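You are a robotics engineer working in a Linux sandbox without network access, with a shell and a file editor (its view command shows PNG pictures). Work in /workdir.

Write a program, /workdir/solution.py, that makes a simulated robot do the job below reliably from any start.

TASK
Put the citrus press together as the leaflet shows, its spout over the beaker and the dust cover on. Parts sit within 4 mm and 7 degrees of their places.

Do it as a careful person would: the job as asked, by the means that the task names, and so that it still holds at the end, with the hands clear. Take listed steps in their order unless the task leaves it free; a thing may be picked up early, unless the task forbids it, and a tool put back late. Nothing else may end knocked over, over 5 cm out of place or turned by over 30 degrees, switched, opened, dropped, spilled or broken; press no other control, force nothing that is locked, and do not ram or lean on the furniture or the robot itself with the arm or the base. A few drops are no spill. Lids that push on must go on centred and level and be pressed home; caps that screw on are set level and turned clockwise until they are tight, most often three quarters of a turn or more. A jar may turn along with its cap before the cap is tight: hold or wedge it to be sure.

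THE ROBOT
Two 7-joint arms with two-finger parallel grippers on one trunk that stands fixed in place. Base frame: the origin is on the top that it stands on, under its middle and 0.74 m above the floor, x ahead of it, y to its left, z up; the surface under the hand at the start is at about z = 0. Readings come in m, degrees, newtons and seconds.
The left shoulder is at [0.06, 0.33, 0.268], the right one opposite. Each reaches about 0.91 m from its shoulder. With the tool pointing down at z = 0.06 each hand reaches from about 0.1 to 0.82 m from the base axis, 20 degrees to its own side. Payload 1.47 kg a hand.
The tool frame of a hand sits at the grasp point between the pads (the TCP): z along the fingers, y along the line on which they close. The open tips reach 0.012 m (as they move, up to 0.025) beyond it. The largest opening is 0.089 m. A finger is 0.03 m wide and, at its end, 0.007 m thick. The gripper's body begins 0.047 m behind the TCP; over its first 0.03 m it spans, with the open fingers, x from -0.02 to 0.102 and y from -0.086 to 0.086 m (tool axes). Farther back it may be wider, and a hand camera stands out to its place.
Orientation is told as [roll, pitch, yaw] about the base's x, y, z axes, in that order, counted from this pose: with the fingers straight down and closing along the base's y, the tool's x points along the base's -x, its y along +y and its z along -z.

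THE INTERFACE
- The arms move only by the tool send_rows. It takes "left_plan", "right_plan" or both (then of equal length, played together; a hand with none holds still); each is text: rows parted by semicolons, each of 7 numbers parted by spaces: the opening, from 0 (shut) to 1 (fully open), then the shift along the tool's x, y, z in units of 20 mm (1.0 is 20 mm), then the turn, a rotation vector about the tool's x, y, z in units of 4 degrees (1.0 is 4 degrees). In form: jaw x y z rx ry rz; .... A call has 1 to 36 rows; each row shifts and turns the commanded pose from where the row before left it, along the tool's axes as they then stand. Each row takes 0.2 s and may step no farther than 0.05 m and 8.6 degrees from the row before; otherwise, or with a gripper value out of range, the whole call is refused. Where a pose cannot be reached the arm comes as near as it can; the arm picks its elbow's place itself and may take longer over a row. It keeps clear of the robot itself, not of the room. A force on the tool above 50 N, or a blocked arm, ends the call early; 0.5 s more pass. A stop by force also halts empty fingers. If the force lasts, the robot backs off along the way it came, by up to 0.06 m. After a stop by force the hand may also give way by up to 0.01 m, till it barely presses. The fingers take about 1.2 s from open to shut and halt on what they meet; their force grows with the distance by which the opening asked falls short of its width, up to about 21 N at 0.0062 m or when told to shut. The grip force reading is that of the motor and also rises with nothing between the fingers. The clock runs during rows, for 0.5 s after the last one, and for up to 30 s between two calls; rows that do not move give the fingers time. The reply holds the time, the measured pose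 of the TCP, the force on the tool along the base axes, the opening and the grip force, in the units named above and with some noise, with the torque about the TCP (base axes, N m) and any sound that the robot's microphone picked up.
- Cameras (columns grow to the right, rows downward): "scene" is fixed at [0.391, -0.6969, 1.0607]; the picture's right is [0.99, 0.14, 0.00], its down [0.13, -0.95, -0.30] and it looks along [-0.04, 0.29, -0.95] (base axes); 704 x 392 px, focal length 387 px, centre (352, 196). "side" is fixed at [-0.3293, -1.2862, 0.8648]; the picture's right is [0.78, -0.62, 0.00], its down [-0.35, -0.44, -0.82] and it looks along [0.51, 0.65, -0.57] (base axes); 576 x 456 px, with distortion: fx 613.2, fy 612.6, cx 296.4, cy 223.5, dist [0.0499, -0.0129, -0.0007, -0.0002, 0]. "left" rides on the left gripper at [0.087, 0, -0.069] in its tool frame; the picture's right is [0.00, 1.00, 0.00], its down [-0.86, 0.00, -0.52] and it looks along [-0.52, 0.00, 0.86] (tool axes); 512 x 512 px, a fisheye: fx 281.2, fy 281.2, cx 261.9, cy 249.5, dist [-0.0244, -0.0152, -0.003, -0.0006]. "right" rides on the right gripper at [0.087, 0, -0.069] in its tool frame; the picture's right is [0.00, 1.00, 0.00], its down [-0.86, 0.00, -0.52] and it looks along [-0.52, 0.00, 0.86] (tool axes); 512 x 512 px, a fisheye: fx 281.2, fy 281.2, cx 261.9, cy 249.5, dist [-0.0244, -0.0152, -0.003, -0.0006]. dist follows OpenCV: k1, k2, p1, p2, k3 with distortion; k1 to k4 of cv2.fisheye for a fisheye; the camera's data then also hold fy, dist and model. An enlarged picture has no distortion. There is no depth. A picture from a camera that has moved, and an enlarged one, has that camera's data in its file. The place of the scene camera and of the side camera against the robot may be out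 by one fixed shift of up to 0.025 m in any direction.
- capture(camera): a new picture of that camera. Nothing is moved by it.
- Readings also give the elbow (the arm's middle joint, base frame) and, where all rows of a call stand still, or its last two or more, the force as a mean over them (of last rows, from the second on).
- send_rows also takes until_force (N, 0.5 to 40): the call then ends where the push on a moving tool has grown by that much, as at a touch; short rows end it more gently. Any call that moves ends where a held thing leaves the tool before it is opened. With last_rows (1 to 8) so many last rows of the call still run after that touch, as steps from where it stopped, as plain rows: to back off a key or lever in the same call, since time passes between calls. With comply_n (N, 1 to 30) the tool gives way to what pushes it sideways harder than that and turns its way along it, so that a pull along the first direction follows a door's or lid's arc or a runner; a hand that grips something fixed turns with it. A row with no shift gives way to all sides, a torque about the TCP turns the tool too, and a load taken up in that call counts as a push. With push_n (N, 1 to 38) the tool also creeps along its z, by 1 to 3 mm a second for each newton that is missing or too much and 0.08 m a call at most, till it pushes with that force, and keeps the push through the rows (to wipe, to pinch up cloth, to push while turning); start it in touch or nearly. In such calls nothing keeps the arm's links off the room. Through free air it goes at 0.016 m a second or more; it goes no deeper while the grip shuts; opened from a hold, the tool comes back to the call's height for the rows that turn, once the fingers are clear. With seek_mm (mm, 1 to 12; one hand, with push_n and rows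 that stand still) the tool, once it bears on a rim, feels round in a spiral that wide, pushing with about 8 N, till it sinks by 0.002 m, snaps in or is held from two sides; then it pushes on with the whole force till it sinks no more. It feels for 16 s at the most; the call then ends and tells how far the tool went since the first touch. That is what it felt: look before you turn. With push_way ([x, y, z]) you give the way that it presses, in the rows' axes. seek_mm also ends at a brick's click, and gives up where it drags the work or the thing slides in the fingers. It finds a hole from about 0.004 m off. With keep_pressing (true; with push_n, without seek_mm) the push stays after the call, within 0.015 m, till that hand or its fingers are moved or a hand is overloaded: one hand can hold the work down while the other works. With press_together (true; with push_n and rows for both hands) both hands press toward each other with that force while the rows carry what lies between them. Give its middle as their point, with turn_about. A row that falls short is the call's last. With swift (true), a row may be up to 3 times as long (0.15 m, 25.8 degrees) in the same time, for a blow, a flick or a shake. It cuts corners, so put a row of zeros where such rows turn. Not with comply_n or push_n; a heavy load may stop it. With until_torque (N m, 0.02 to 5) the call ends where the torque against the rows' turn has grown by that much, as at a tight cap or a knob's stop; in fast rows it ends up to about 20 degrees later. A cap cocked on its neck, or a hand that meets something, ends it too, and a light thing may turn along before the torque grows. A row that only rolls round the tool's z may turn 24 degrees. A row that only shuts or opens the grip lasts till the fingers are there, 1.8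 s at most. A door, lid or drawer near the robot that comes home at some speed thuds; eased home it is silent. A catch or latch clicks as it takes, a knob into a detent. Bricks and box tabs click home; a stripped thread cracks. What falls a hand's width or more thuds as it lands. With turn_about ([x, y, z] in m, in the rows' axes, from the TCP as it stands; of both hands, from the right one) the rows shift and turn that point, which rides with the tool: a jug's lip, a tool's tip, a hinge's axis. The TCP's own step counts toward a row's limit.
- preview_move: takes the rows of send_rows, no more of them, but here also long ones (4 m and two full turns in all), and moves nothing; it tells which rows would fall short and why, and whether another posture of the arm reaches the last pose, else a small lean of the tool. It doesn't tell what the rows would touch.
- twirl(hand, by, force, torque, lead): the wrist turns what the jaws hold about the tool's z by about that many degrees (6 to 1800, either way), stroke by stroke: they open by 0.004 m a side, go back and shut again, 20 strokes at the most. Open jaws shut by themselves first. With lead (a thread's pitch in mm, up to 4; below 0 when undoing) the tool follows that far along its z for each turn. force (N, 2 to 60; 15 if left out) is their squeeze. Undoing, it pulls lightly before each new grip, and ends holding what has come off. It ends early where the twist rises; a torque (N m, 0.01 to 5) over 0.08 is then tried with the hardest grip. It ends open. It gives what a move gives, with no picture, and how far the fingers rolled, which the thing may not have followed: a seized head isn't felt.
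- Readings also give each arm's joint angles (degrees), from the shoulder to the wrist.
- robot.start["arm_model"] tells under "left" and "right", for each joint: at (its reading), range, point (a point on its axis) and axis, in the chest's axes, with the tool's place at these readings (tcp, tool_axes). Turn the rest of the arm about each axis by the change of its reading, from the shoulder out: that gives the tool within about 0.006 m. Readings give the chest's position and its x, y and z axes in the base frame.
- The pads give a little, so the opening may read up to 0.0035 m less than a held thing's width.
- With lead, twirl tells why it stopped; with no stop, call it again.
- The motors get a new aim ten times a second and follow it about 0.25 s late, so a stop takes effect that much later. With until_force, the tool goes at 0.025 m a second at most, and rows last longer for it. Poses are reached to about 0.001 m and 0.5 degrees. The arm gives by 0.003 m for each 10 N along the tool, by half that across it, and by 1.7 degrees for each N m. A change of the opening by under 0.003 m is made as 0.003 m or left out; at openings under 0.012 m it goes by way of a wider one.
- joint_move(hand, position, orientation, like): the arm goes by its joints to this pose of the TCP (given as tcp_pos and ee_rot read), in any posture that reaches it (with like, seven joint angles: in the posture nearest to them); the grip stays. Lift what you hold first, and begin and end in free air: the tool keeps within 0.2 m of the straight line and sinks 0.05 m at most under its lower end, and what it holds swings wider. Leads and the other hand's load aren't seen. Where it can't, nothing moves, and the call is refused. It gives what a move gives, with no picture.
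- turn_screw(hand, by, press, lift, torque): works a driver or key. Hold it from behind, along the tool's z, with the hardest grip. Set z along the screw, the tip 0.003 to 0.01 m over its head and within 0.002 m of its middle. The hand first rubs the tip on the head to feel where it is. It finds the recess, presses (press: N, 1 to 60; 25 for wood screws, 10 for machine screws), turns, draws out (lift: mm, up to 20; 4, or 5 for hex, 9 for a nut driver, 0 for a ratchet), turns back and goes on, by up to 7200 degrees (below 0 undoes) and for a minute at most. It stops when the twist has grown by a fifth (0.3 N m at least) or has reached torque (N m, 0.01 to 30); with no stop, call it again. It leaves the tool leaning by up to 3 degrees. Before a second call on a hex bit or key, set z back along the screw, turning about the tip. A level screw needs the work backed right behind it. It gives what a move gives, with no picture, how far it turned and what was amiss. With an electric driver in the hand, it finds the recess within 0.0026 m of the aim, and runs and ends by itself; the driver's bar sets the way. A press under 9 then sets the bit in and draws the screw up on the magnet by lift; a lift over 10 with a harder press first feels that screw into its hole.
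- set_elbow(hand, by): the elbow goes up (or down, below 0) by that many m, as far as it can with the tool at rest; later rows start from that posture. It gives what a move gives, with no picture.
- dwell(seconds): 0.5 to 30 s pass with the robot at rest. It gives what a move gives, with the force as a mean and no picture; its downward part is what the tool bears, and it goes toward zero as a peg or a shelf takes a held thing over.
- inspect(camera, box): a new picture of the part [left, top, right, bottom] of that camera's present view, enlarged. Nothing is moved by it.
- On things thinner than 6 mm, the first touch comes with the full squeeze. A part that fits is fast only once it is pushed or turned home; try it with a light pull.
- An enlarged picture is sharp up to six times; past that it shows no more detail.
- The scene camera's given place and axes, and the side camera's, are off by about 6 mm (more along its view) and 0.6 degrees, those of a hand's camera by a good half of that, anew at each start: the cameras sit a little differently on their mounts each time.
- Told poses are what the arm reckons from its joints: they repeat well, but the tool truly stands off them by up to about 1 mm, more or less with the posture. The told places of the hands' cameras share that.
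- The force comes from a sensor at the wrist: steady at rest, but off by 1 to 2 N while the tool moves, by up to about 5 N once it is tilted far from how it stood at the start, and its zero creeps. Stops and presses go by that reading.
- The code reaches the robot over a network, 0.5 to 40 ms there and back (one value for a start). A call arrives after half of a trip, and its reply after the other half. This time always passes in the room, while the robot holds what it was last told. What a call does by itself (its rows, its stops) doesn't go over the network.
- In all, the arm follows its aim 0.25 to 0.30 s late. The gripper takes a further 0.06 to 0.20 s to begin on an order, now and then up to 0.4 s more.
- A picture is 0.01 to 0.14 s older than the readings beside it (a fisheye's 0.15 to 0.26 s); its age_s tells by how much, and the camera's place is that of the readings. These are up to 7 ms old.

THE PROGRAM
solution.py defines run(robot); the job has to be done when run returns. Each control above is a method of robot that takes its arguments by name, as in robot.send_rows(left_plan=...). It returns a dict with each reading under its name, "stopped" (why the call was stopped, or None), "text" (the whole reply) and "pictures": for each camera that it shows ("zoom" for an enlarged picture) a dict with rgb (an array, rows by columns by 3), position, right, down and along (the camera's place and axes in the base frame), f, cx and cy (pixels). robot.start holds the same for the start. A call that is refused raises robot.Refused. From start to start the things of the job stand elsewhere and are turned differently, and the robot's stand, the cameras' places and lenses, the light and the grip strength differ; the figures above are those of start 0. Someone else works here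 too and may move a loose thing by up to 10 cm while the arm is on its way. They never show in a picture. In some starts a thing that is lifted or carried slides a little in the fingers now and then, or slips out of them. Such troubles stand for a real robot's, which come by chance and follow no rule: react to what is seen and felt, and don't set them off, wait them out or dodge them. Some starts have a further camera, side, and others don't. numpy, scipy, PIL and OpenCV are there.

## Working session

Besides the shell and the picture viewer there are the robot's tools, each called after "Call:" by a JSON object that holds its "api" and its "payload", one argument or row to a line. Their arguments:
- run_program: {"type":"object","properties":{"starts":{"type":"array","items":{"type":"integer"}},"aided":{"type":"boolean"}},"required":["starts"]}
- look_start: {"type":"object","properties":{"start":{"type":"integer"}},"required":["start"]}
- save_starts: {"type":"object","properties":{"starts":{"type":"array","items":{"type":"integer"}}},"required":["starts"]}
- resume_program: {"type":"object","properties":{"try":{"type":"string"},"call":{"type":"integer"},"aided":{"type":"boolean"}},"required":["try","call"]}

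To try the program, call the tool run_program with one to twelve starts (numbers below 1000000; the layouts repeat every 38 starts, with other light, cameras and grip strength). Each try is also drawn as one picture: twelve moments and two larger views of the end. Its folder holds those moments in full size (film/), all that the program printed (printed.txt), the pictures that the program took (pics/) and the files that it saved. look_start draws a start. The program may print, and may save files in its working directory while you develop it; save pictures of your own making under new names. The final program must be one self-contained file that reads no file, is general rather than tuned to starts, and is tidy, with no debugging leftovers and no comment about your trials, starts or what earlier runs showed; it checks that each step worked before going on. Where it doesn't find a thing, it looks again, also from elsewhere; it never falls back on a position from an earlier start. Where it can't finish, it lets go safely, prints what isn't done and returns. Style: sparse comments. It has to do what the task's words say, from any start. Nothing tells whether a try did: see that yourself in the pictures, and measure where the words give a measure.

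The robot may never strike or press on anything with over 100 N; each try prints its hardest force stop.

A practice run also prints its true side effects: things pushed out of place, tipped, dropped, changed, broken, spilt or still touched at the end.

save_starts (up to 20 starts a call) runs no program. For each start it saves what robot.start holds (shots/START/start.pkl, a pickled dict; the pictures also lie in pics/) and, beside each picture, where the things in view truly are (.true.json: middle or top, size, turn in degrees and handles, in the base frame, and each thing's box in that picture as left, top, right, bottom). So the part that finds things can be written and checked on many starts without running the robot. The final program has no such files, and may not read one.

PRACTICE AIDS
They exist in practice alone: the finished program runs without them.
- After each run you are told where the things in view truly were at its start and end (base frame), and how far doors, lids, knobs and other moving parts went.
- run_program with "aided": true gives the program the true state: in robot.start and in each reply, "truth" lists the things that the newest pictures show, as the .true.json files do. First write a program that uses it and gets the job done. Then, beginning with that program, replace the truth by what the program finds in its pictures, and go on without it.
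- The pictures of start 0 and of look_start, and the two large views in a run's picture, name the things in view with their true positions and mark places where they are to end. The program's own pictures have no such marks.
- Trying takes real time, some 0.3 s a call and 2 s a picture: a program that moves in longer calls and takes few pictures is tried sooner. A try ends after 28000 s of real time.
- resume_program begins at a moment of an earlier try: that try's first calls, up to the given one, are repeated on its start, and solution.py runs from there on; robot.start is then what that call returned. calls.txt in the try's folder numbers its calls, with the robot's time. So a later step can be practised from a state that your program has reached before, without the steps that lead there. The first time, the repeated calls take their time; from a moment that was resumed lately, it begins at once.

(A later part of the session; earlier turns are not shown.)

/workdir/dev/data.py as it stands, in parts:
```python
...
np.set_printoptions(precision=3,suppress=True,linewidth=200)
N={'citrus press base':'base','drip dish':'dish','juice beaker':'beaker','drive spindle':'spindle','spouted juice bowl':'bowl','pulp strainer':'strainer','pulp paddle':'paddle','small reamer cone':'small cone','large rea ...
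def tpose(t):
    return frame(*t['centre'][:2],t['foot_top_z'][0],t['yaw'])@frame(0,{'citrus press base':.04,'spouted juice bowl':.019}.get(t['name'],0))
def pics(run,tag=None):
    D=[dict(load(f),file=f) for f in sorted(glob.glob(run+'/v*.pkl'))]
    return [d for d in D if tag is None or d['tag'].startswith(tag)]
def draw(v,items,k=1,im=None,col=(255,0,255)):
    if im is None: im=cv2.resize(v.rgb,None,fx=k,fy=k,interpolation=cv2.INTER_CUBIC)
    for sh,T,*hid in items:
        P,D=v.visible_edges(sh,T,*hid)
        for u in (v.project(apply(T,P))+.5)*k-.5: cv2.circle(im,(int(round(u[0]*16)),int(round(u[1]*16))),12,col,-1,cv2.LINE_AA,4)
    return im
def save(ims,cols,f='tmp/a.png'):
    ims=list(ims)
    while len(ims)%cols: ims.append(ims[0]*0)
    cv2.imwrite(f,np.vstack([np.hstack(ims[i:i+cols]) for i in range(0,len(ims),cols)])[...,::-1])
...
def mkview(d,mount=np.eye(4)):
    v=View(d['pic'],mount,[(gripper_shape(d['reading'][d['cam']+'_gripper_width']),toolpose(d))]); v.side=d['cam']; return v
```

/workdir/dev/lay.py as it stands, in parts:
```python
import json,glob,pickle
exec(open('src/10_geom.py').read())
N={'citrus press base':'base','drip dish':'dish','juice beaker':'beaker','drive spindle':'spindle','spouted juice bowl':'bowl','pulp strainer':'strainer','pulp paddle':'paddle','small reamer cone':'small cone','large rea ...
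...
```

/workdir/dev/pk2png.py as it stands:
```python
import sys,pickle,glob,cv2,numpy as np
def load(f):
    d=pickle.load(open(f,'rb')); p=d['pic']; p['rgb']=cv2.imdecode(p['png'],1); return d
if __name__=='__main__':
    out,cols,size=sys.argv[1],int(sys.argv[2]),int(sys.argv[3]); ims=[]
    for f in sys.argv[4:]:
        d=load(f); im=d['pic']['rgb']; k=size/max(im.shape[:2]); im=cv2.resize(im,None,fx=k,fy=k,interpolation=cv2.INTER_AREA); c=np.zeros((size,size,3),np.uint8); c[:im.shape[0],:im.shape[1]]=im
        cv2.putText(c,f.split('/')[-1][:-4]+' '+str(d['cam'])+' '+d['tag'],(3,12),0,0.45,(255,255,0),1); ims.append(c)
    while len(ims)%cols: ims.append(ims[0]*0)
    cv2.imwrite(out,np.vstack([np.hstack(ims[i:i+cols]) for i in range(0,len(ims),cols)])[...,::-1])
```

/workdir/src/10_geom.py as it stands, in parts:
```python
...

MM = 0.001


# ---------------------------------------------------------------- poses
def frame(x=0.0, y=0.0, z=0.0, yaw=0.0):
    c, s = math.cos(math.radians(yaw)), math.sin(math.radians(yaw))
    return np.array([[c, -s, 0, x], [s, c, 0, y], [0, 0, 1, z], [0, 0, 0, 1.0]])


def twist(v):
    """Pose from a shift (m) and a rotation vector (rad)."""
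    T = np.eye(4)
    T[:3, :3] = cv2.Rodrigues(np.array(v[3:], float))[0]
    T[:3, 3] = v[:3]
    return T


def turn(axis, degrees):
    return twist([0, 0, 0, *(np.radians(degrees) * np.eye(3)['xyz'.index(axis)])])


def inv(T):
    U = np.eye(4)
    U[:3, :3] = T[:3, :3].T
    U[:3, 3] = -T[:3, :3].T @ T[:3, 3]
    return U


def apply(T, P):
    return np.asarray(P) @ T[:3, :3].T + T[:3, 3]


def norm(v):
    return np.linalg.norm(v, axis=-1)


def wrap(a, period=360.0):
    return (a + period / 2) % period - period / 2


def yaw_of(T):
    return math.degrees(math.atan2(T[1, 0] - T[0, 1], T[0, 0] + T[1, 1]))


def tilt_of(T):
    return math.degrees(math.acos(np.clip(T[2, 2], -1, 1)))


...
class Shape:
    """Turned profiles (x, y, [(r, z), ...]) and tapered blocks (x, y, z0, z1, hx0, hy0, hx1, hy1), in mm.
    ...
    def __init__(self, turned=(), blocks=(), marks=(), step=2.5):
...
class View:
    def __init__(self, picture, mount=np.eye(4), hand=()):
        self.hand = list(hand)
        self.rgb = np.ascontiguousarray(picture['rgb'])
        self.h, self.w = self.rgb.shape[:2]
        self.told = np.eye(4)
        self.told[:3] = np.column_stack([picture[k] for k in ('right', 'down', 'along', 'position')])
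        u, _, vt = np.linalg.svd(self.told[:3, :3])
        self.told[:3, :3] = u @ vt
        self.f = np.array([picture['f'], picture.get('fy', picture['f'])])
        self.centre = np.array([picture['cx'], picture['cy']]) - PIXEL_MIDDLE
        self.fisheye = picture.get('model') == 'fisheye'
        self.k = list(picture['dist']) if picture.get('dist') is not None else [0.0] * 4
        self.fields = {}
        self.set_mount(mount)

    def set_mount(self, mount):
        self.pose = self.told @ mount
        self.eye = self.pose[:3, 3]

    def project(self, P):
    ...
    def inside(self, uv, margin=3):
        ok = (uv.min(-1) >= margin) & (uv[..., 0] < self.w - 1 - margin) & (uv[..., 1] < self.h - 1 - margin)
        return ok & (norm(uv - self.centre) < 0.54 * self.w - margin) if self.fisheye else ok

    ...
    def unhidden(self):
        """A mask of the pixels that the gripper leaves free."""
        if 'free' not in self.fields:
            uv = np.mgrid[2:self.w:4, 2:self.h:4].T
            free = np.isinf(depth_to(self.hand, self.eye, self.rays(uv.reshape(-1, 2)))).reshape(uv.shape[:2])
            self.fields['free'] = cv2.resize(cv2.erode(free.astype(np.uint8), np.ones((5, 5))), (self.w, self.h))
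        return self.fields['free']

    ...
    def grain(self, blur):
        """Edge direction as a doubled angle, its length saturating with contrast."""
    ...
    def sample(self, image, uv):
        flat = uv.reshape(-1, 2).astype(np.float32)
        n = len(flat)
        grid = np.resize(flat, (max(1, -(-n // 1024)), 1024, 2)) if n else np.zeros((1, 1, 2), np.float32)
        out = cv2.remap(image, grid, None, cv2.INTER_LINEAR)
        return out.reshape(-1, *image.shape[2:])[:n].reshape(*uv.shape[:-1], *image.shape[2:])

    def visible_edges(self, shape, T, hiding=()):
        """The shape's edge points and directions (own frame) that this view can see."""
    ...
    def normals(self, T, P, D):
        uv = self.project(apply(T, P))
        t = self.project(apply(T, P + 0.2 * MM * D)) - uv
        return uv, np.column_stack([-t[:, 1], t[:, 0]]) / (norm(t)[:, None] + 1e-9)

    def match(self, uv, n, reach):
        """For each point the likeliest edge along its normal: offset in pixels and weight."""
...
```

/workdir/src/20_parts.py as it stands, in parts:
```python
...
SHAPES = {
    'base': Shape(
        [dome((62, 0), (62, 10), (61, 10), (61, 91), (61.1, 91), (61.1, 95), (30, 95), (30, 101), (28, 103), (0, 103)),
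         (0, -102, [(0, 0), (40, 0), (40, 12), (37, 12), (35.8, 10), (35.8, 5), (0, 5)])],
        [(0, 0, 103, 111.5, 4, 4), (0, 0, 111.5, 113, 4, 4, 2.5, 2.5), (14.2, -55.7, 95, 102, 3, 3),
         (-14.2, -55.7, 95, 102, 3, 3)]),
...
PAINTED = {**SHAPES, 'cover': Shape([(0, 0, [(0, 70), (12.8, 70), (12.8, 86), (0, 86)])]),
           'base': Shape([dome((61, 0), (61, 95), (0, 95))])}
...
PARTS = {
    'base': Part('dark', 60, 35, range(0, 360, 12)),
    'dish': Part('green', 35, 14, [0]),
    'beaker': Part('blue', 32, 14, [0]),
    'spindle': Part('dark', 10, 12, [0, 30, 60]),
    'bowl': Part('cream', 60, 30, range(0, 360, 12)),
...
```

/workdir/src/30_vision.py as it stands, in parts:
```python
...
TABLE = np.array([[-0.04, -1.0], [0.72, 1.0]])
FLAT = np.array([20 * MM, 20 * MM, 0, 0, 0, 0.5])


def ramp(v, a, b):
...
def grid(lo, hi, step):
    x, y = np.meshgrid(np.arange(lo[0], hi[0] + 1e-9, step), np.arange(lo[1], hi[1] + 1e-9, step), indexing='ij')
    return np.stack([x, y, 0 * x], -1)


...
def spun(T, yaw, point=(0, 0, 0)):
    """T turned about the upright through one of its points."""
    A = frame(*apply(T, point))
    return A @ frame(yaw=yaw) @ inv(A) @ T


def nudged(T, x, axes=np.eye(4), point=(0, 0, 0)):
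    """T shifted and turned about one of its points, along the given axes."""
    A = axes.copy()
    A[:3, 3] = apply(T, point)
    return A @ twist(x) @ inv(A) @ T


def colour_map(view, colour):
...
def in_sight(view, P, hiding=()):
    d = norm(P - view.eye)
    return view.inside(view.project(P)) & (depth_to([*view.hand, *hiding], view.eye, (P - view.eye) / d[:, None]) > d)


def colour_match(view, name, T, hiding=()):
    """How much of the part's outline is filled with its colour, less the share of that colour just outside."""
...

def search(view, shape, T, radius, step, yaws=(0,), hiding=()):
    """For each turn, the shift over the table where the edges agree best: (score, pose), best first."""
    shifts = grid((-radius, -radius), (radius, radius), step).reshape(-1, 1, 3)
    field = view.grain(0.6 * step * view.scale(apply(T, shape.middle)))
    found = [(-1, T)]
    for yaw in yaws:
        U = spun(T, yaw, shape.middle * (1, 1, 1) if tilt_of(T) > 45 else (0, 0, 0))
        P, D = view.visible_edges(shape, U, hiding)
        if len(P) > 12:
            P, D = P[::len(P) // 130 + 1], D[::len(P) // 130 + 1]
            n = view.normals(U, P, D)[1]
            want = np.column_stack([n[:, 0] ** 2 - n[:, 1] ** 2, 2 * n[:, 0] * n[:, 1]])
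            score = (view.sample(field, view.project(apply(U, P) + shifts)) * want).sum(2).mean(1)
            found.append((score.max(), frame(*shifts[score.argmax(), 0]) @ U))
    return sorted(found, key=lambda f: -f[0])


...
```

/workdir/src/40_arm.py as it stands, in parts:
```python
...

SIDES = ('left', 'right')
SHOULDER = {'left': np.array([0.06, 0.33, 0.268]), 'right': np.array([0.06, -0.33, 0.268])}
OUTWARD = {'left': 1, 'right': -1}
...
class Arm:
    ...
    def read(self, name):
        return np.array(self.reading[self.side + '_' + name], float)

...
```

View /workdir/tmp/a.png

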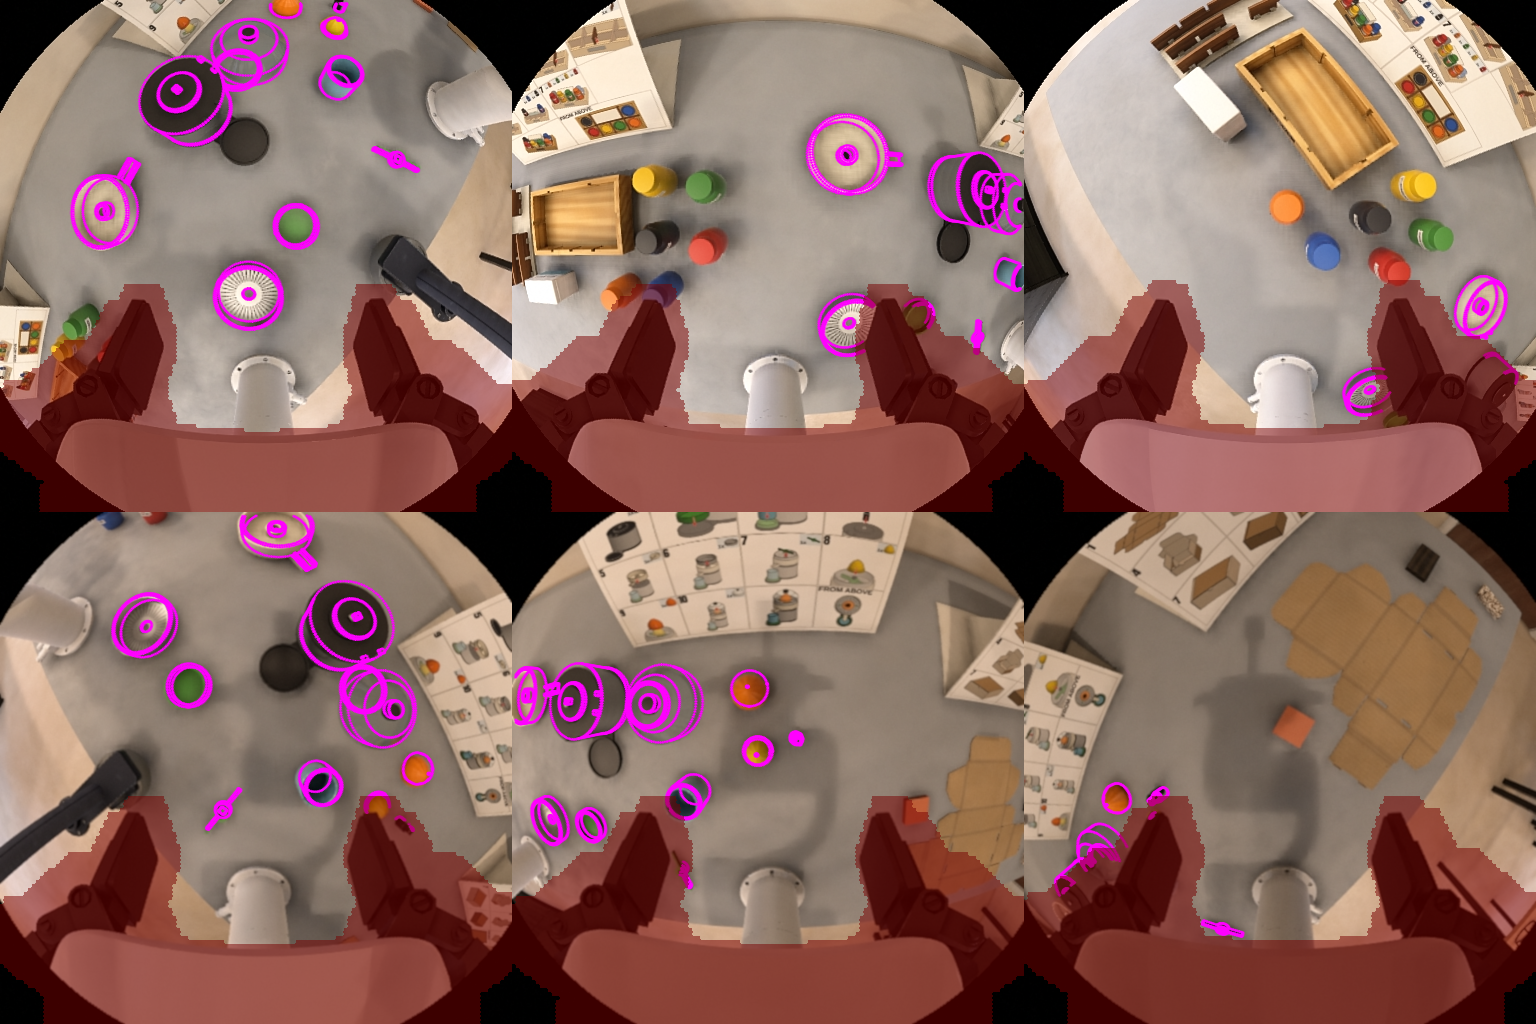

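```bash
cd /workdir && python - <<'E'
s=open('src/30_vision.py').read()
a=s.index('def search(')
s=s[:a]+'''def search(views, shape, T, radius, step, yaws=(0,), hiding=()):
    """For each turn, the shift over the table where the edges agree best: (score, pose), best first."""
    shifts = grid((-radius, -radius), (radius, radius), step).reshape(-1, 1, 3)
    found = []
    for yaw in yaws:
        U, score = spun(T, yaw, shape.middle * (tilt_of(T) > 45)), np.zeros(len(shifts))
        for view in views:
            P, D = view.visible_edges(shape, U, hiding)
            skip = len(P) // (40000 // len(shifts) + 40) + 1
            n = view.normals(U, P[::skip], D[::skip])[1]
            want = np.column_stack([n[:, 0] ** 2 - n[:, 1] ** 2, 2 * n[:, 0] * n[:, 1]])
            field = view.grain(0.6 * step * view.scale(apply(T, shape.middle)))
            score += skip * ((view.sample(field, view.project(apply(U, P[::skip]) + shifts)) * want).sum(2) - 0.04).sum(1)
        found.append((score.max(), frame(*shifts[score.argmax(), 0]) @ U))
    return sorted(found, key=lambda f: -f[0])


def adjust(sightings, sigma, reaches):
    """The parameters (about 0, by sigma) that lay the shapes' edges on those seen, and the share found of each.

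    A sighting is (view, shape, what hides it, the indices of its parameters, their map to its pose)."""
    sigma = np.array(sigma, float)
    x = np.zeros(len(sigma))
    for reach in reaches:
        H, g, support = np.eye(len(x)), -x, []
        for view, shape, hiding, index, pose in sightings:
            T = pose((x * sigma)[index])
            P, D = view.visible_edges(shape, T, hiding)
            scale = view.scale(apply(T, shape.middle))
            uv, n = view.normals(T, P, D)
            pixels = max(reach * scale, 1.6)
            offset, strength = view.match(uv, n, pixels)
            J = np.zeros((len(P), len(x)))
            for i in np.array(index)[sigma[index] > 0]:
                moved = pose((x * sigma + 1e-5 * (np.arange(len(x)) == i))[index])
                J[:, i] = ((view.project(apply(moved, P)) - uv) * n).sum(1) * sigma[i] / 1e-5
            w = strength / (1 + (offset / (0.4 * pixels)) ** 2) / (1 + (0.5 * MM * scale) ** 2)
            H, g = H + J.T @ (J * w[:, None]), g + J.T @ (w * offset)
            support.append((np.sqrt(strength) * (abs(offset) < 0.7 + 0.35 * MM * scale)).sum() / (len(P) + 8))
        x += np.linalg.solve(H, g)
    return x * sigma, np.array(support)


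def fit(views, shape, T, hiding=(), sigma=FLAT, reach=3 * MM, axes=np.eye(4), point=(0, 0, 0)):
    """The pose near T that the edges show, and their share that supports it in each view."""
    x, support = adjust([(v, shape, hiding, list(range(6)), lambda x: nudged(T, x, axes, point)) for v in views],
                        sigma, np.geomspace(reach, 0.7 * MM, 6))
    return nudged(T, x, axes, point), support


def calibrate(sightings, poses):
    """How each hand's camera sits on its mount, from (view, name) sightings of things that stood still."""
    names, views = sorted({n for _, n in sightings}), list(dict.fromkeys(v for v, _ in sightings))
    blocks = [*SIDES, *names, *views]
    sigma = [MOUNT_PLAY] * len(SIDES) + [FLAT] * len(names) + [ARM_PLAY] * len(views)

    def sighting(view, name):
        def pose(x):
            return view.pose @ inv(view.told @ twist(x[:6] + x[12:])) @ nudged(poses[name], x[6:12])
        return view, SHAPES[name], (), [6 * blocks.index(b) + i for b in (view.side, name, view) for i in range(6)], pose

    x = adjust([sighting(*s) for s in sightings], np.concatenate(sigma), np.geomspace(9 * MM, 0.7 * MM, 10))[0]
    x = x.reshape(-1, 6)
    return {side: twist(x[i]) for i, side in enumerate(SIDES)}, {n: nudged(poses[n], x[blocks.index(n)]) for n in names}


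def seeds(view, name, height, count):
    """Places on the table where the part's colour gathers."""
    part, step = PARTS[name], 4 * MM
    G = grid(*TABLE, step) + (0, 0, height)
    uv = view.project(G)
    value = view.sample(colour_map(view, part.colour) * view.unhidden(), uv) * view.inside(uv)
    size = part.blob * MM / step
    value = cv2.GaussianBlur(value, (0, 0), 0.5 * size) - 0.8 * cv2.GaussianBlur(value, (0, 0), 1.3 * size)
    peaks = (value >= cv2.dilate(value, np.ones((int(size) * 2 + 1,) * 2))) & (value > 0.06)
    return G[peaks][np.argsort(-value[peaks])][:count] * (1, 1, 0)


def judge(views, name, T, radius, yaws, hiding=()):
    """How well the part matches, in the views that show the place, at its best pose near T; and that pose."""
    shape, middle = SHAPES[name], apply(T, PAINTED[name].middle)
    views = [v for v in views if in_sight(v, middle + 0.01 * np.vstack([np.eye(3), -np.eye(3)]), hiding).sum() > 3]
    if not views:
        return 0.0, T
    step = max(radius / 7, 1.2 / max(v.scale(middle) for v in views))
    T = search(views, shape, T, radius, step, yaws, hiding)[0][1]
    if max(colour_match(v, name, T, hiding) for v in views) < 0.08:
        return 0.0, T
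    T, support = fit(views, shape, T, hiding, reach=max(1.5 * step, 3 * MM))
    weight = np.array([v.scale(middle) for v in views]) ** 4
    return np.average(support * np.sqrt([colour_match(v, name, T, hiding) for v in views]), weights=weight), T


def turns(name, T):
    return PARTS[name].yaws if tilt_of(T) < 10 or tilt_of(T) > 170 else range(0, 360, 15)


def detect(view, name, rests=(np.eye(4),), hiding=()):
    """Every likely pose of the part in one picture: (quality, pose, view)."""
    found = []
    for rest in rests:
        middle = apply(rest, PAINTED[name].middle)
        for p in seeds(view, name, middle[2], 2 if PARTS[name].blob > 40 else 5):
            T = frame(*(p - middle * (1, 1, 0))) @ rest
            found.append((*judge([view], name, T, PARTS[name].slack * MM, turns(name, rest), hiding), view))
    return [f for f in found if f[0] > 0.12]


def clusters(name, found):
    """Sightings grouped by place, the weightiest group first and each with its best sighting first."""
    groups = []
    for f in sorted(found, key=lambda f: -f[0]):
        for group in groups:
            d, a = norm(apply(f[1] - group[0][1], PAINTED[name].middle)), abs(tilt_of(f[1]) - tilt_of(group[0][1]))
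            if d < 0.02 and a < 20:
                group.append(f)
                break
        else:
            groups.append([f])
    return sorted(groups, key=lambda g: -sum(f[0] ** 2 * 0.7 ** i for i, f in enumerate(g)))


def ranked(views, name, groups, hiding=()):
    """The groups' poses, judged in all views together: (quality, pose), best first."""
    return sorted((judge(views, name, g[0][1], 10 * MM, turns(name, g[0][1]), hiding) for g in groups[:4]),
                  key=lambda f: -f[0])
'''
s=s.replace("FLAT = np.array([20 * MM, 20 * MM, 0, 0, 0, 0.5])","""FLAT = np.array([20 * MM, 20 * MM, 0, 0, 0, 0.5])
MOUNT_PLAY = np.array([4 * MM] * 3 + [0.008] * 3)
ARM_PLAY = np.array([0.15 * MM] * 3 + [0.0003] * 3)""")
open('src/30_vision.py','w').write(s)
s=open('src/10_geom.py').read()
s=s.replace("""    def __init__(self, picture, mount=np.eye(4), hand=()):
        self.hand = list(hand)
""","""    def __init__(self, picture, mount=np.eye(4), hand=(), side=None):
        self.hand, self.side = list(hand), side
""").replace("MM = 0.001\n","MM = 0.001\nSIDES = ('left', 'right')\n")
open('src/10_geom.py','w').write(s)
s=open('src/40_arm.py').read()
open('src/40_arm.py','w').write(s.replace("SIDES = ('left', 'right')\n",""))
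E
cat > dev/t_detect.py <<'E'
exec(open('dev/data.py').read())
for run in sys.argv[1:]:
    D=pics(run,'survey')[:6]; tr={N[n]:tpose(t) for n,t in D[-1]['truth'].items() if n in N}; V=[mkview(d) for d in D]; t0=time.time(); out=[]; res={}
    G={name:clusters(name,[f for v in V for f in detect(v,name)]) for name in PARTS}; t1=time.time()
    sure={n:g[0] for n,g in G.items() if g and len(g[0])>1 and n!='base'}
    M,P=calibrate([(f[2],n) for n,g in sure.items() for f in g],{n:g[0][1] for n,g in sure.items()})
    for v in V: v.set_mount(M[v.side])
    t2=time.time()
    for name in PARTS:
        R=ranked(V,name,G[name])+[(0,np.eye(4))]*2; w,T=R[0]; res[name]=T
        e=norm(T[:2,3]-tr[name][:2,3])*1000; per={'base':360,'bowl':360,'paddle':180,'spindle':90}.get(name)
        out.append('%s %.2f/%.2f e%.1f%s%s'%(name[:5],w,R[1][0],e,' y%.0f'%wrap(yaw_of(T)-yaw_of(tr[name]),per) if per else '',' !!' if not 0<=e<12 else ''))
    print(run[-2:],'%.0f+%.0f+%.0fs'%(t1-t0,t2-t1,time.time()-t2),' | '.join(out))
    print('    ',*[(m[:3,3]*1000).round(1).tolist()+Rotation.from_matrix(m[:3,:3]).as_rotvec(degrees=True).round(2).tolist() for m in M.values()])
E
(python dev/t_detect.py runs/008_start3* runs/008_start4[0-2] > tmp/o1 & python dev/t_detect.py runs/008_start4[3-7] > tmp/o2; wait; cat tmp/o1 tmp/o2)
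```

```text
38 14+3+4s base 0.24/0.00 e4.3 y-1 | dish 0.37/0.05 e2.1 | beake 0.29/0.10 e7.1 | spind 0.28/0.09 e2.9 y-7 | bowl 0.34/0.00 e4.0 y1 | strai 0.27/0.04 e3.2 | paddl 0.38/0.04 e2.8 y0 | small 0.25/0.13 e1.3 | large 0.36/0.07 e2.0 | cover 0.32/0.00 e3.8
     [-8.4, -0.1, -2.4, -0.09, 0.2, 0.15] [6.3, -3.0, -9.0, -0.06, -0.74, -0.34]
39 14+3+6s base 0.38/0.00 e2.0 y0 | dish 0.49/0.08 e2.8 | beake 0.35/0.17 e2.2 | spind 0.33/0.13 e0.5 y2 | bowl 0.44/0.08 e3.0 y-0 | strai 0.27/0.04 e0.5 | paddl 0.33/0.02 e2.8 y2 | small 0.36/0.15 e0.7 | large 0.34/0.28 e3.5 | cover 0.37/0.00 e2.9
     [1.2, -1.5, 1.0, -0.29, 0.19, 0.23] [-1.8, -5.0, -5.8, -0.27, 0.11, -0.19]
40 14+3+6s base 0.35/0.05 e2.8 y-0 | dish 0.39/0.06 e0.8 | beake 0.33/0.17 e2.2 | spind 0.35/0.17 e2.1 y21 | bowl 0.45/0.00 e2.9 y-0 | strai 0.28/0.02 e2.0 | paddl 0.39/0.03 e1.9 y0 | small 0.32/0.15 e1.3 | large 0.38/0.16 e0.7 | cover 0.36/0.10 e2.8
     [-1.9, 4.2, 5.3, 0.15, 0.06, 0.01] [-0.1, -0.7, -5.1, -0.42, 0.09, 0.38]
41 14+3+4s base 0.42/0.00 e1.4 y-0 | dish 0.48/0.07 e1.2 | beake 0.35/0.11 e2.2 | spind 0.40/0.17 e2.8 y-3 | bowl 0.47/0.00 e0.9 y-0 | strai 0.33/0.07 e0.3 | paddl 0.44/0.06 e1.5 y0 | small 0.34/0.17 e2.1 | large 0.41/0.12 e3.1 | cover 0.40/0.00 e1.9
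     [1.9, 1.1, -5.2, 0.38, -0.13, -0.01] [2.8, -0.3, -1.5, -0.14, -0.37, 0.05]
42 14+2+5s base 0.34/0.00 e2.9 y1 | dish 0.44/0.06 e1.6 | beake 0.37/0.14 e3.8 | spind 0.36/0.17 e2.3 y6 | bowl 0.37/0.35 e3.4 y0 | strai 0.22/0.04 e2.3 | paddl 0.33/0.06 e2.7 y1 | small 0.28/0.16 e3.2 | large 0.33/0.16 e2.0 | cover 0.37/0.00 e3.3
     [3.9, 1.7, -1.4, 0.56, -0.22, -0.28] [-0.4, -1.2, 2.5, 0.11, 0.32, 0.06]
43 14+3+4s base 0.36/0.00 e2.5 y-0 | dish 0.49/0.07 e2.4 | beake 0.40/0.19 e1.3 | spind 0.45/0.21 e1.8 y2 | bowl 0.41/0.00 e3.0 y2 | strai 0.38/0.08 e1.8 | paddl 0.42/0.00 e1.3 y0 | small 0.41/0.17 e1.7 | large 0.40/0.22 e0.3 | cover 0.38/0.06 e1.5
     [-2.2, 0.3, -1.4, 0.35, -0.23, -0.06] [0.1, -4.6, -6.4, -0.4, 0.02, 0.11]
44 13+3+4s base 0.34/0.00 e1.8 y0 | dish 0.39/0.01 e1.9 | beake 0.30/0.13 e1.0 | spind 0.30/0.05 e3.6 y9 | bowl 0.25/0.00 e1.8 y-2 | strai 0.26/0.02 e3.0 | paddl 0.30/0.00 e2.3 y1 | small 0.28/0.08 e0.9 | large 0.38/0.14 e0.3 | cover 0.25/0.01 e0.8
     [-2.7, 4.0, -7.0, 0.46, 0.58, -0.01] [4.8, 1.5, 4.6, 0.18, -0.58, 0.18]
45 13+2+7s base 0.27/0.00 e1.5 y4 | dish 0.37/0.08 e3.4 | beake 0.34/0.17 e2.7 | spind 0.35/0.12 e2.8 y9 | bowl 0.31/0.30 e0.8 y-2 | strai 0.21/0.06 e1.1 | paddl 0.32/0.04 e2.2 y0 | small 0.28/0.16 e2.8 | large 0.34/0.19 e2.4 | cover 0.38/0.00 e1.5
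     [0.2, 4.7, -5.4, 0.34, 0.02, 0.52] [4.9, 8.1, 4.9, 0.45, -0.39, 0.36]
46 13+2+6s base 0.29/0.00 e1.2 y2 | dish 0.41/0.09 e2.1 | beake 0.38/0.16 e2.1 | spind 0.34/0.18 e2.2 y-8 | bowl 0.37/0.00 e1.2 y3 | strai 0.29/0.07 e0.9 | paddl 0.39/0.09 e2.0 y-0 | small 0.25/0.14 e2.4 | large 0.33/0.12 e3.1 | cover 0.37/0.03 e2.8
     [4.4, -2.6, -0.3, 0.14, -0.15, 0.19] [0.3, -5.6, -4.1, -0.62, 0.02, 0.25]
47 13+3+6s base 0.39/0.00 e1.9 y0 | dish 0.42/0.05 e1.6 | beake 0.37/0.11 e0.6 | spind 0.33/0.14 e0.4 y-5 | bowl 0.47/0.00 e2.1 y-0 | strai 0.39/0.04 e1.5 | paddl 0.28/0.08 e1.2 y-1 | small 0.38/0.18 e1.8 | large 0.44/0.20 e1.0 | cover 0.36/0.00 e1.3
     [1.2, 0.2, -0.2, 0.2, -0.24, 0.37] [3.4, -4.7, -4.8, -0.4, 0.1, 0.14]
```

```bash
cd /workdir && cat > tmp/t.py <<'E'
exec(open('dev/data.py').read())
for run in sys.argv[1:]:
    D=pics(run); tr={N[n]:tpose(t) for n,t in D[-1]['truth'].items() if n in N}; ims=[]
    for d in D:
        if d['tag']!='survey': continue
        v=mkview(d); names=[n for n in tr if in_sight(v,apply(tr[n],[SHAPES[n].middle]))[0]]
        if len(names)<3: continue
        S=[(v,SHAPES[n],(),list(range(6)),lambda x,n=n: v.pose@inv(v.told@twist(x))@tr[n]) for n in names]
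        x,sup=adjust(S,MOUNT_PLAY*2,np.geomspace(12*MM,.7*MM,14)); v.set_mount(twist(x))
        print(run[-7:],d['cam'],(x[:3]*1000).round(1),np.degrees(x[3:]).round(2),sup.round(2),d['pic'].get('age_s'))
        ims.append(draw(v,[(SHAPES[n],tr[n]) for n in names],2))
save(ims[:2],2)
E
python tmp/t.py runs/007_start5 runs/008_start45 runs/008_start38
```

```text
_start5 left [ 0.8  1.8 -1.2] [-0.13 -0.07  0.27] [0.51 0.5  0.51 0.43 0.47 0.5  0.54 0.41 0.51] 0.236
_start5 left [ 2.4 -0.5 -1.2] [-0.19 -0.24  0.29] [0.44 0.32 0.45 0.71 0.66 0.45 0.47 0.49] 0.23
_start5 right [2.1 2.8 1.4] [ 0.23  0.09 -0.04] [0.51 0.48 0.55 0.45 0.44 0.45 0.41 0.48] 0.19
_start5 right [2.2 0.6 0.4] [-0.11  0.12  0.02] [0.59 0.5  0.42 0.5  0.44 0.43 0.56 0.51] 0.163
start45 left [ 3.5  1.5 -6.5] [-0.04 -0.84  0.59] [0.41 0.43 0.45 0.43 0.37 0.33 0.21 0.25 0.42] 0.254
start45 left [ 2.6 -1.6 -8.8] [-0.72 -0.26  0.23] [0.41 0.31 0.45 0.44 0.34 0.47 0.47 0.37] 0.232
start45 left [ 1.6  1.5 -5.9] [-0.27 -0.    0.55] [0.46 0.41 0.24] 0.256
start45 right [7.5 4.9 8.1] [ 0.35 -0.6   0.59] [0.42 0.49 0.41 0.45 0.48 0.32 0.44 0.27 0.27 0.39] 0.249
start45 right [7.1 1.6 7.7] [-0.03 -0.99 -0.47] [0.52 0.42 0.4  0.1  0.34 0.47 0.34 0.26 0.42] 0.25
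start45 right [-2.7  4.4 -4.7] [ 0.4   0.56 -0.05] [0.4  0.42 0.4 ] 0.228
start38 left [-3.6  1.8  1. ] [ 0.31 -0.14  0.28] [0.46 0.45 0.53 0.55 0.54 0.39] 0.153
start38 left [ 1.7 -3.2 -6.6] [-0.74 -0.65  0.14] [0.5  0.5  0.46 0.42] 0.159
start38 right [ 4.9  0.1 -5.5] [-0.08 -0.07  0.06] [0.32 0.33 0.32 0.38 0.38 0.41 0.33 0.43 0.32] 0.232
start38 right [ 8.5 -5.8 -5.9] [-0.92 -0.94 -0.46] [0.32 0.32 0.4  0.24 0.35 0.48 0.28 0.28 0.05 0.42] 0.227
start38 right [ 4.5 -3.9 -6. ] [-0.59 -0.25  0.13] [0.38 0.43 0.31 0.23 0.23 0.24 0.39 0.38 0.41] 0.212
```

View /workdir/tmp/a.png

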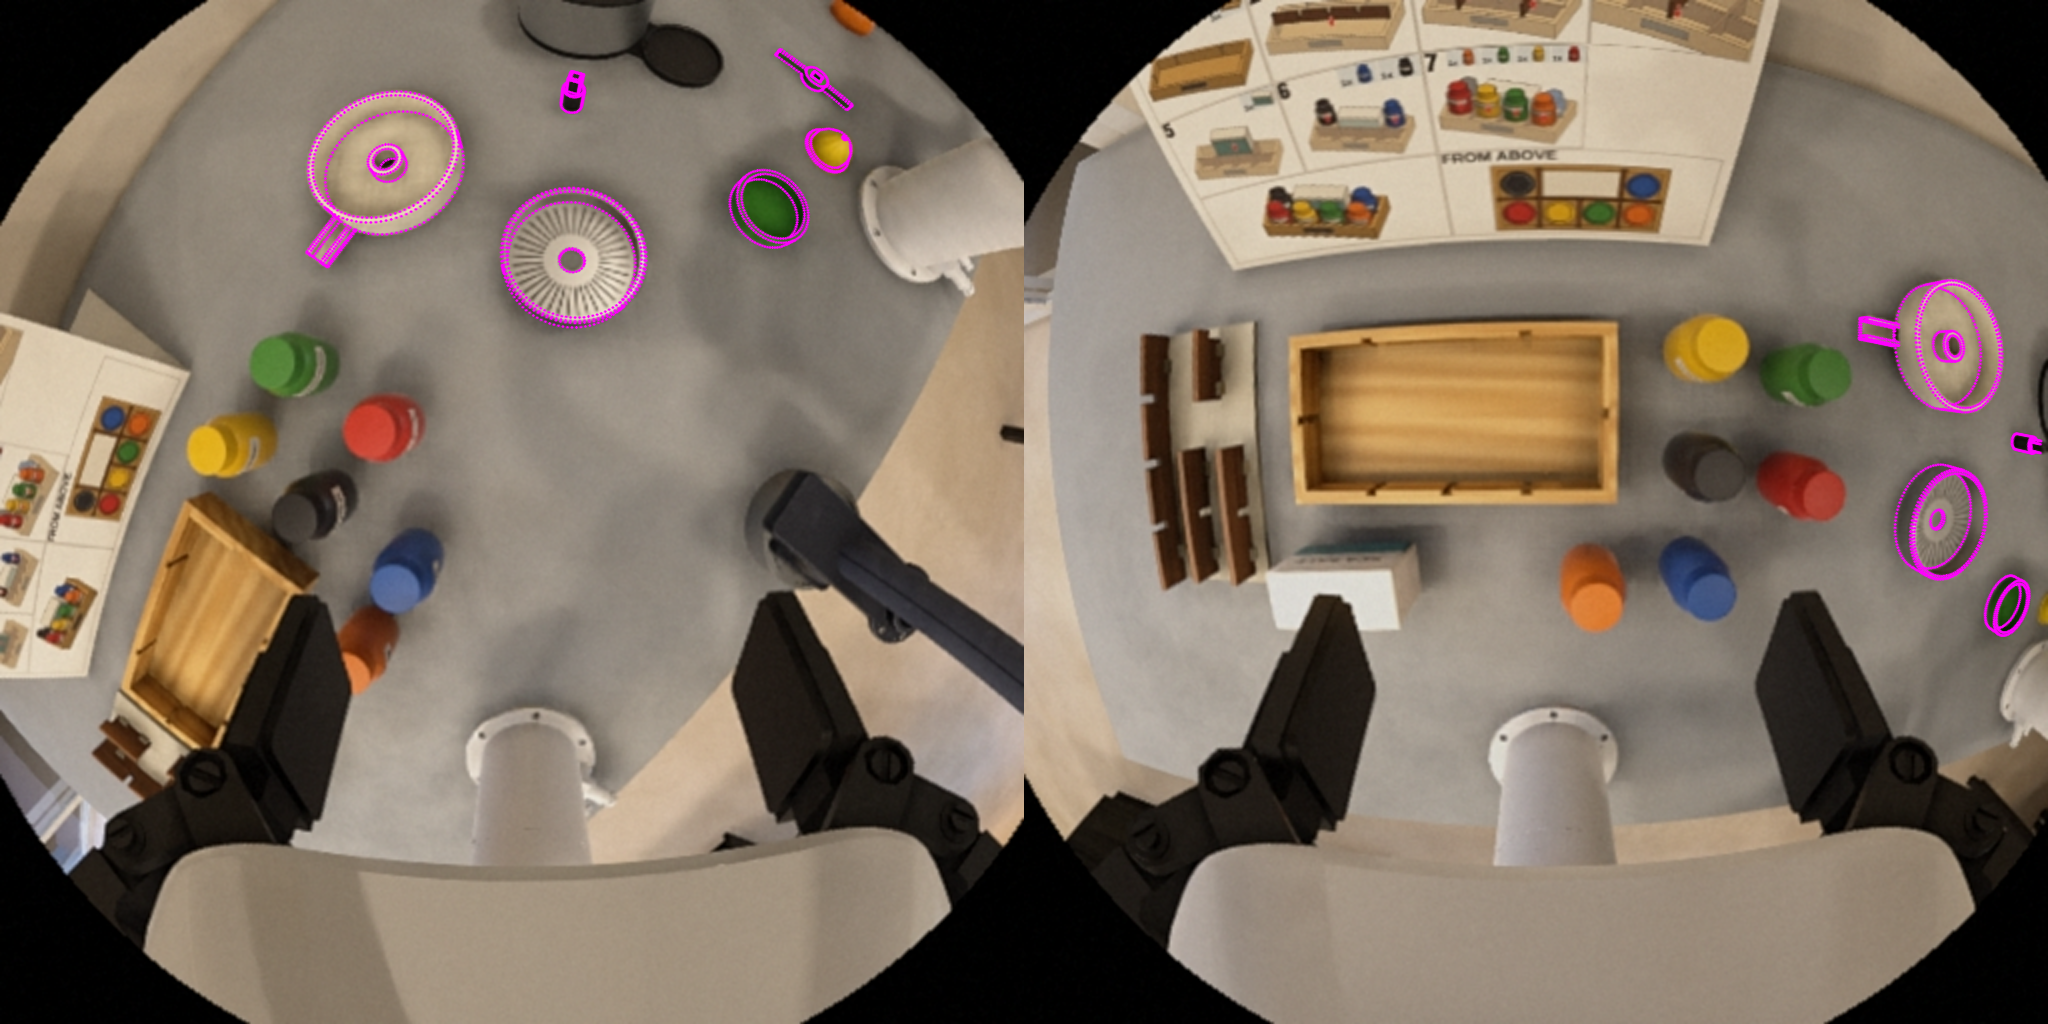

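```bash
cd /workdir && cat > tmp/t.py <<'E'
exec(open('dev/data.py').read())
def show(M): return [(m[:3,3]*1000).round(2).tolist()+Rotation.from_matrix(m[:3,:3]).as_rotvec(degrees=True).round(2).tolist() for m in M.values()]
for run in sys.argv[1:]:
    D=pics(run,'calib'); B=tpose(D[-1]['truth']['citrus press base']); ims=[]
    for side in SIDES:
      for sub in ([0,1,2,3,4],[0,2,3],[1,2,3,4],[0,1,4]):
        V=[mkview(d) for d in D if d['cam']==side]; V=[V[i] for i in sub]
        M,P=calibrate([(v,'base') for v in V],{'base':B})
        for v in V: v.set_mount(M[side])
        T=P['base']; print(run[-6:],side,sub,show(M)[SIDES.index(side)],((T-B)[:2,3]*1000).round(2),round(yaw_of(T)-yaw_of(B),2))
        if len(sub)==5:
            for v in V:
                U,sup=fit([v],SHAPES['base'],T,sigma=FLAT+[0,0,.01,0,0,0]); print('     ',((U-T)[:3,3]*1000).round(2),round(yaw_of(U)-yaw_of(T),2),sup)
                ims.append(draw(v,[(SHAPES['base'],T)]))
    save(ims[:6],3)
E
python tmp/t.py runs/007_start0 runs/007_start5
```

```text
start0 left [0, 1, 2, 3, 4] [-0.05, -1.27, 9.55, -0.13, -0.12, -0.02] [ 2.45 -0.79] -0.22
      [0.02 0.11 1.02] 0.1 [0.804]
      [ 0.14  0.46 -1.54] -0.06 [0.8]
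      [-0.24 -0.35  0.09] 0.12 [0.805]
      [-0.15  0.42 -1.02] -0.11 [0.795]
      [ 0.27 -0.49  1.12] 0.06 [0.828]
start0 left [0, 2, 3] [0.79, -1.15, 9.82, -0.21, -0.06, -0.12] [ 1.26 -0.67] -0.15
start0 left [1, 2, 3, 4] [0.22, -0.73, 9.26, -0.06, -0.29, 0.23] [ 2.48 -0.62] -0.48
start0 left [0, 1, 4] [-1.13, -2.65, 9.43, -0.12, -0.01, -0.13] [ 3.96 -1.59] -0.03
start0 right [0, 1, 2, 3, 4] [4.23, -0.75, 3.13, -0.18, 0.25, -0.23] [0.68 0.24] 0.06
      [ 0.08  0.   -0.1 ] 0.03 [0.766]
      [-0.04  0.17  0.04] -0.0 [0.811]
      [ 0.03 -0.13  0.13] -0.02 [0.802]
      [ 0.04 -0.05  0.05] 0.02 [0.7]
      [-0.08 -0.   -0.22] -0.0 [0.783]
start0 right [0, 2, 3] [4.3, -0.77, 3.17, -0.19, 0.22, -0.19] [0.7  0.19] 0.02
start0 right [1, 2, 3, 4] [4.23, -0.69, 3.16, -0.16, 0.25, -0.22] [0.66 0.24] 0.05
start0 right [0, 1, 4] [4.17, -0.79, 3.04, -0.19, 0.26, -0.25] [0.68 0.32] 0.09
start5 left [0, 1, 2, 3, 4] [0.86, 0.94, -1.2, -0.05, 0.12, 0.22] [-0.38 -1.05] -0.26
      [0.09 0.2  0.13] -0.02 [0.765]
      [-0.16 -0.05 -0.2 ] 0.08 [0.826]
      [-0.02 -0.04  0.01] -0.09 [0.8]
      [0.17 0.03 0.08] -0.01 [0.711]
      [-0.16 -0.21 -0.28] -0.01 [0.755]
start5 left [0, 2, 3] [0.52, 0.98, -1.11, -0.03, 0.27, 0.01] [-0.33 -1.  ] -0.04
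start5 left [1, 2, 3, 4] [0.8, 0.98, -1.23, -0.05, 0.12, 0.23] [-0.4 -1.1] -0.26
start5 left [0, 1, 4] [1.33, 0.82, -1.31, -0.07, 0.02, 0.41] [-0.46 -1.11] -0.46
start5 right [0, 1, 2, 3, 4] [0.26, 0.82, 1.81, -0.11, 0.24, -0.07] [-0.73  0.29] -0.26
      [0.06 0.01 0.09] 0.03 [0.741]
      [-0.14  0.06 -0.03] -0.01 [0.794]
      [ 0.09 -0.07  0.11] 0.01 [0.769]
      [ 0.   -0.01 -0.02] -0.03 [0.738]
      [-0.02 -0.03 -0.31] -0.0 [0.803]
start5 right [0, 2, 3] [0.37, 0.88, 1.91, -0.1, 0.2, -0.03] [-0.69  0.26] -0.31
start5 right [1, 2, 3, 4] [0.26, 0.84, 1.79, -0.11, 0.24, -0.07] [-0.75  0.29] -0.28
start5 right [0, 1, 4] [0.17, 0.7, 1.71, -0.14, 0.26, -0.11] [-0.77  0.35] -0.22
```

View /workdir/tmp/a.png

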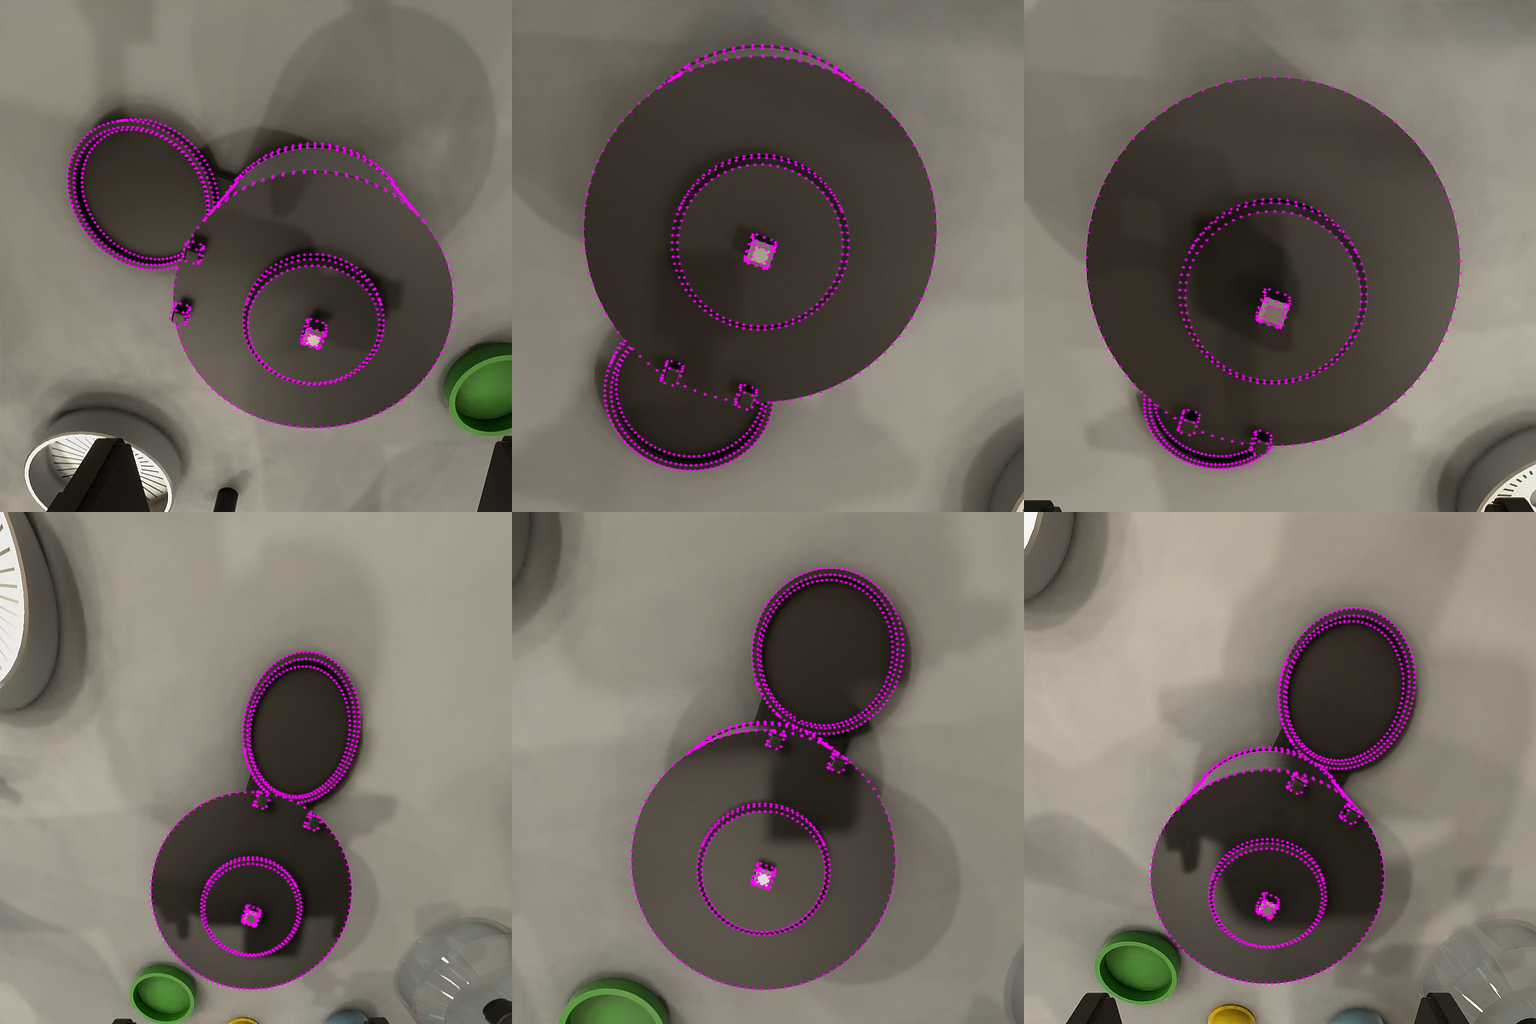

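```bash
cd /workdir && python dev/t_detect.py runs/007_start5 runs/007_start0; python - <<'E'
import json
print(json.load(open('/workdir/runs/007_start5/pics/008_left.json')))
print(json.load(open('/workdir/runs/007_start5/pics/017_zoom.json')))
E
```

```text
t5 10+1+3s base 0.44/0.00 e0.1 y-1 | dish 0.47/0.12 e0.9 | beake 0.48/0.15 e0.9 | spind 0.43/0.24 e0.8 y-0 | bowl 0.51/0.00 e1.2 y4 | strai 0.45/0.04 e0.6 | paddl 0.46/0.03 e0.2 y-0 | small 0.43/0.15 e1.0 | large 0.41/0.13 e1.4 | cover 0.46/0.00 e0.7
     [0.7, 1.8, -0.0, 0.01, -0.03, 0.08] [0.8, -1.2, -0.3, -0.3, 0.27, 0.02]
t0 11+1+4s base 0.38/0.00 e1.5 y-0 | dish 0.26/0.08 e3.3 | beake 0.40/0.16 e1.6 | spind 0.29/0.11 e1.4 y1 | bowl 0.33/0.00 e1.3 y-0 | strai 0.26/0.08 e3.7 | paddl 0.13/0.09 e3.9 y-0 | small 0.25/0.15 e1.1 | large 0.48/0.12 e0.7 | cover 0.37/0.00 e1.1
     [1.9, -2.0, 1.5, 0.09, -0.01, 0.1] [4.4, -3.0, 1.2, -0.66, 0.14, 0.07]
{'position': [0.2649, 0.0358, 0.4551], 'right': [-0.8209, -0.5709, 0.0021], 'down': [-0.5596, 0.8053, 0.1958], 'along': [-0.1135, 0.1596, -0.9807], 'f': 281.2, 'cx': 261.9, 'cy': 249.5, 'fy': 281.2, 'dist': [-0.0244, -0.0152, -0.003, -0.0006], 'model': 'fisheye', 'age_s': 0.236}
{'position': [0.3946, 0.0621, 0.2703], 'right': [-0.6262, -0.7796, 0.0005], 'down': [-0.667, 0.5361, 0.5174], 'along': [-0.4037, 0.3237, -0.8557], 'f': 444.0, 'cx': 317.3, 'cy': 359.6, 'age_s': 0.237}
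```

```bash
cd /workdir && cat > tmp/t.py <<'E'
exec(open('dev/data.py').read())
E=Shape(blocks=[(0,0,0,297,210,1)],step=10)
D=pics('runs/007_start5','survey'); t=D[-1]['truth']['leaflet']; print(t)
V=[mkview(d) for d in D]
T=frame(*t['centre'][:2],0,t['yaw'])@frame(0,-.0965)@turn('x',-27)
U,sup=fit(V,E,T,sigma=[.01,.01,.01,.1,.1,.1],reach=.02); print(inv(frame(*t['centre'][:2],0,t['yaw']))@U,tilt_of(U),sup)
save([draw(v,[(E,U)],1.3) for v in V],3)
E
python tmp/t.py
```

```text
{'name': 'leaflet', 'centre': [0.634, -0.17, 0.133], 'size': [0.42, 0.193, 0.265], 'yaw': -90.0, 'tilt': 0, 'foot_top_z': [0.0, 0.265]}
[[ 1.    -0.006  0.001 -0.001]
 [ 0.005  0.864  0.503 -0.093]
 [-0.004 -0.503  0.864  0.003]
 [ 0.     0.     0.     1.   ]] 30.17563502991012 [0.737 0.71  0.038 0.631 0.789]
```

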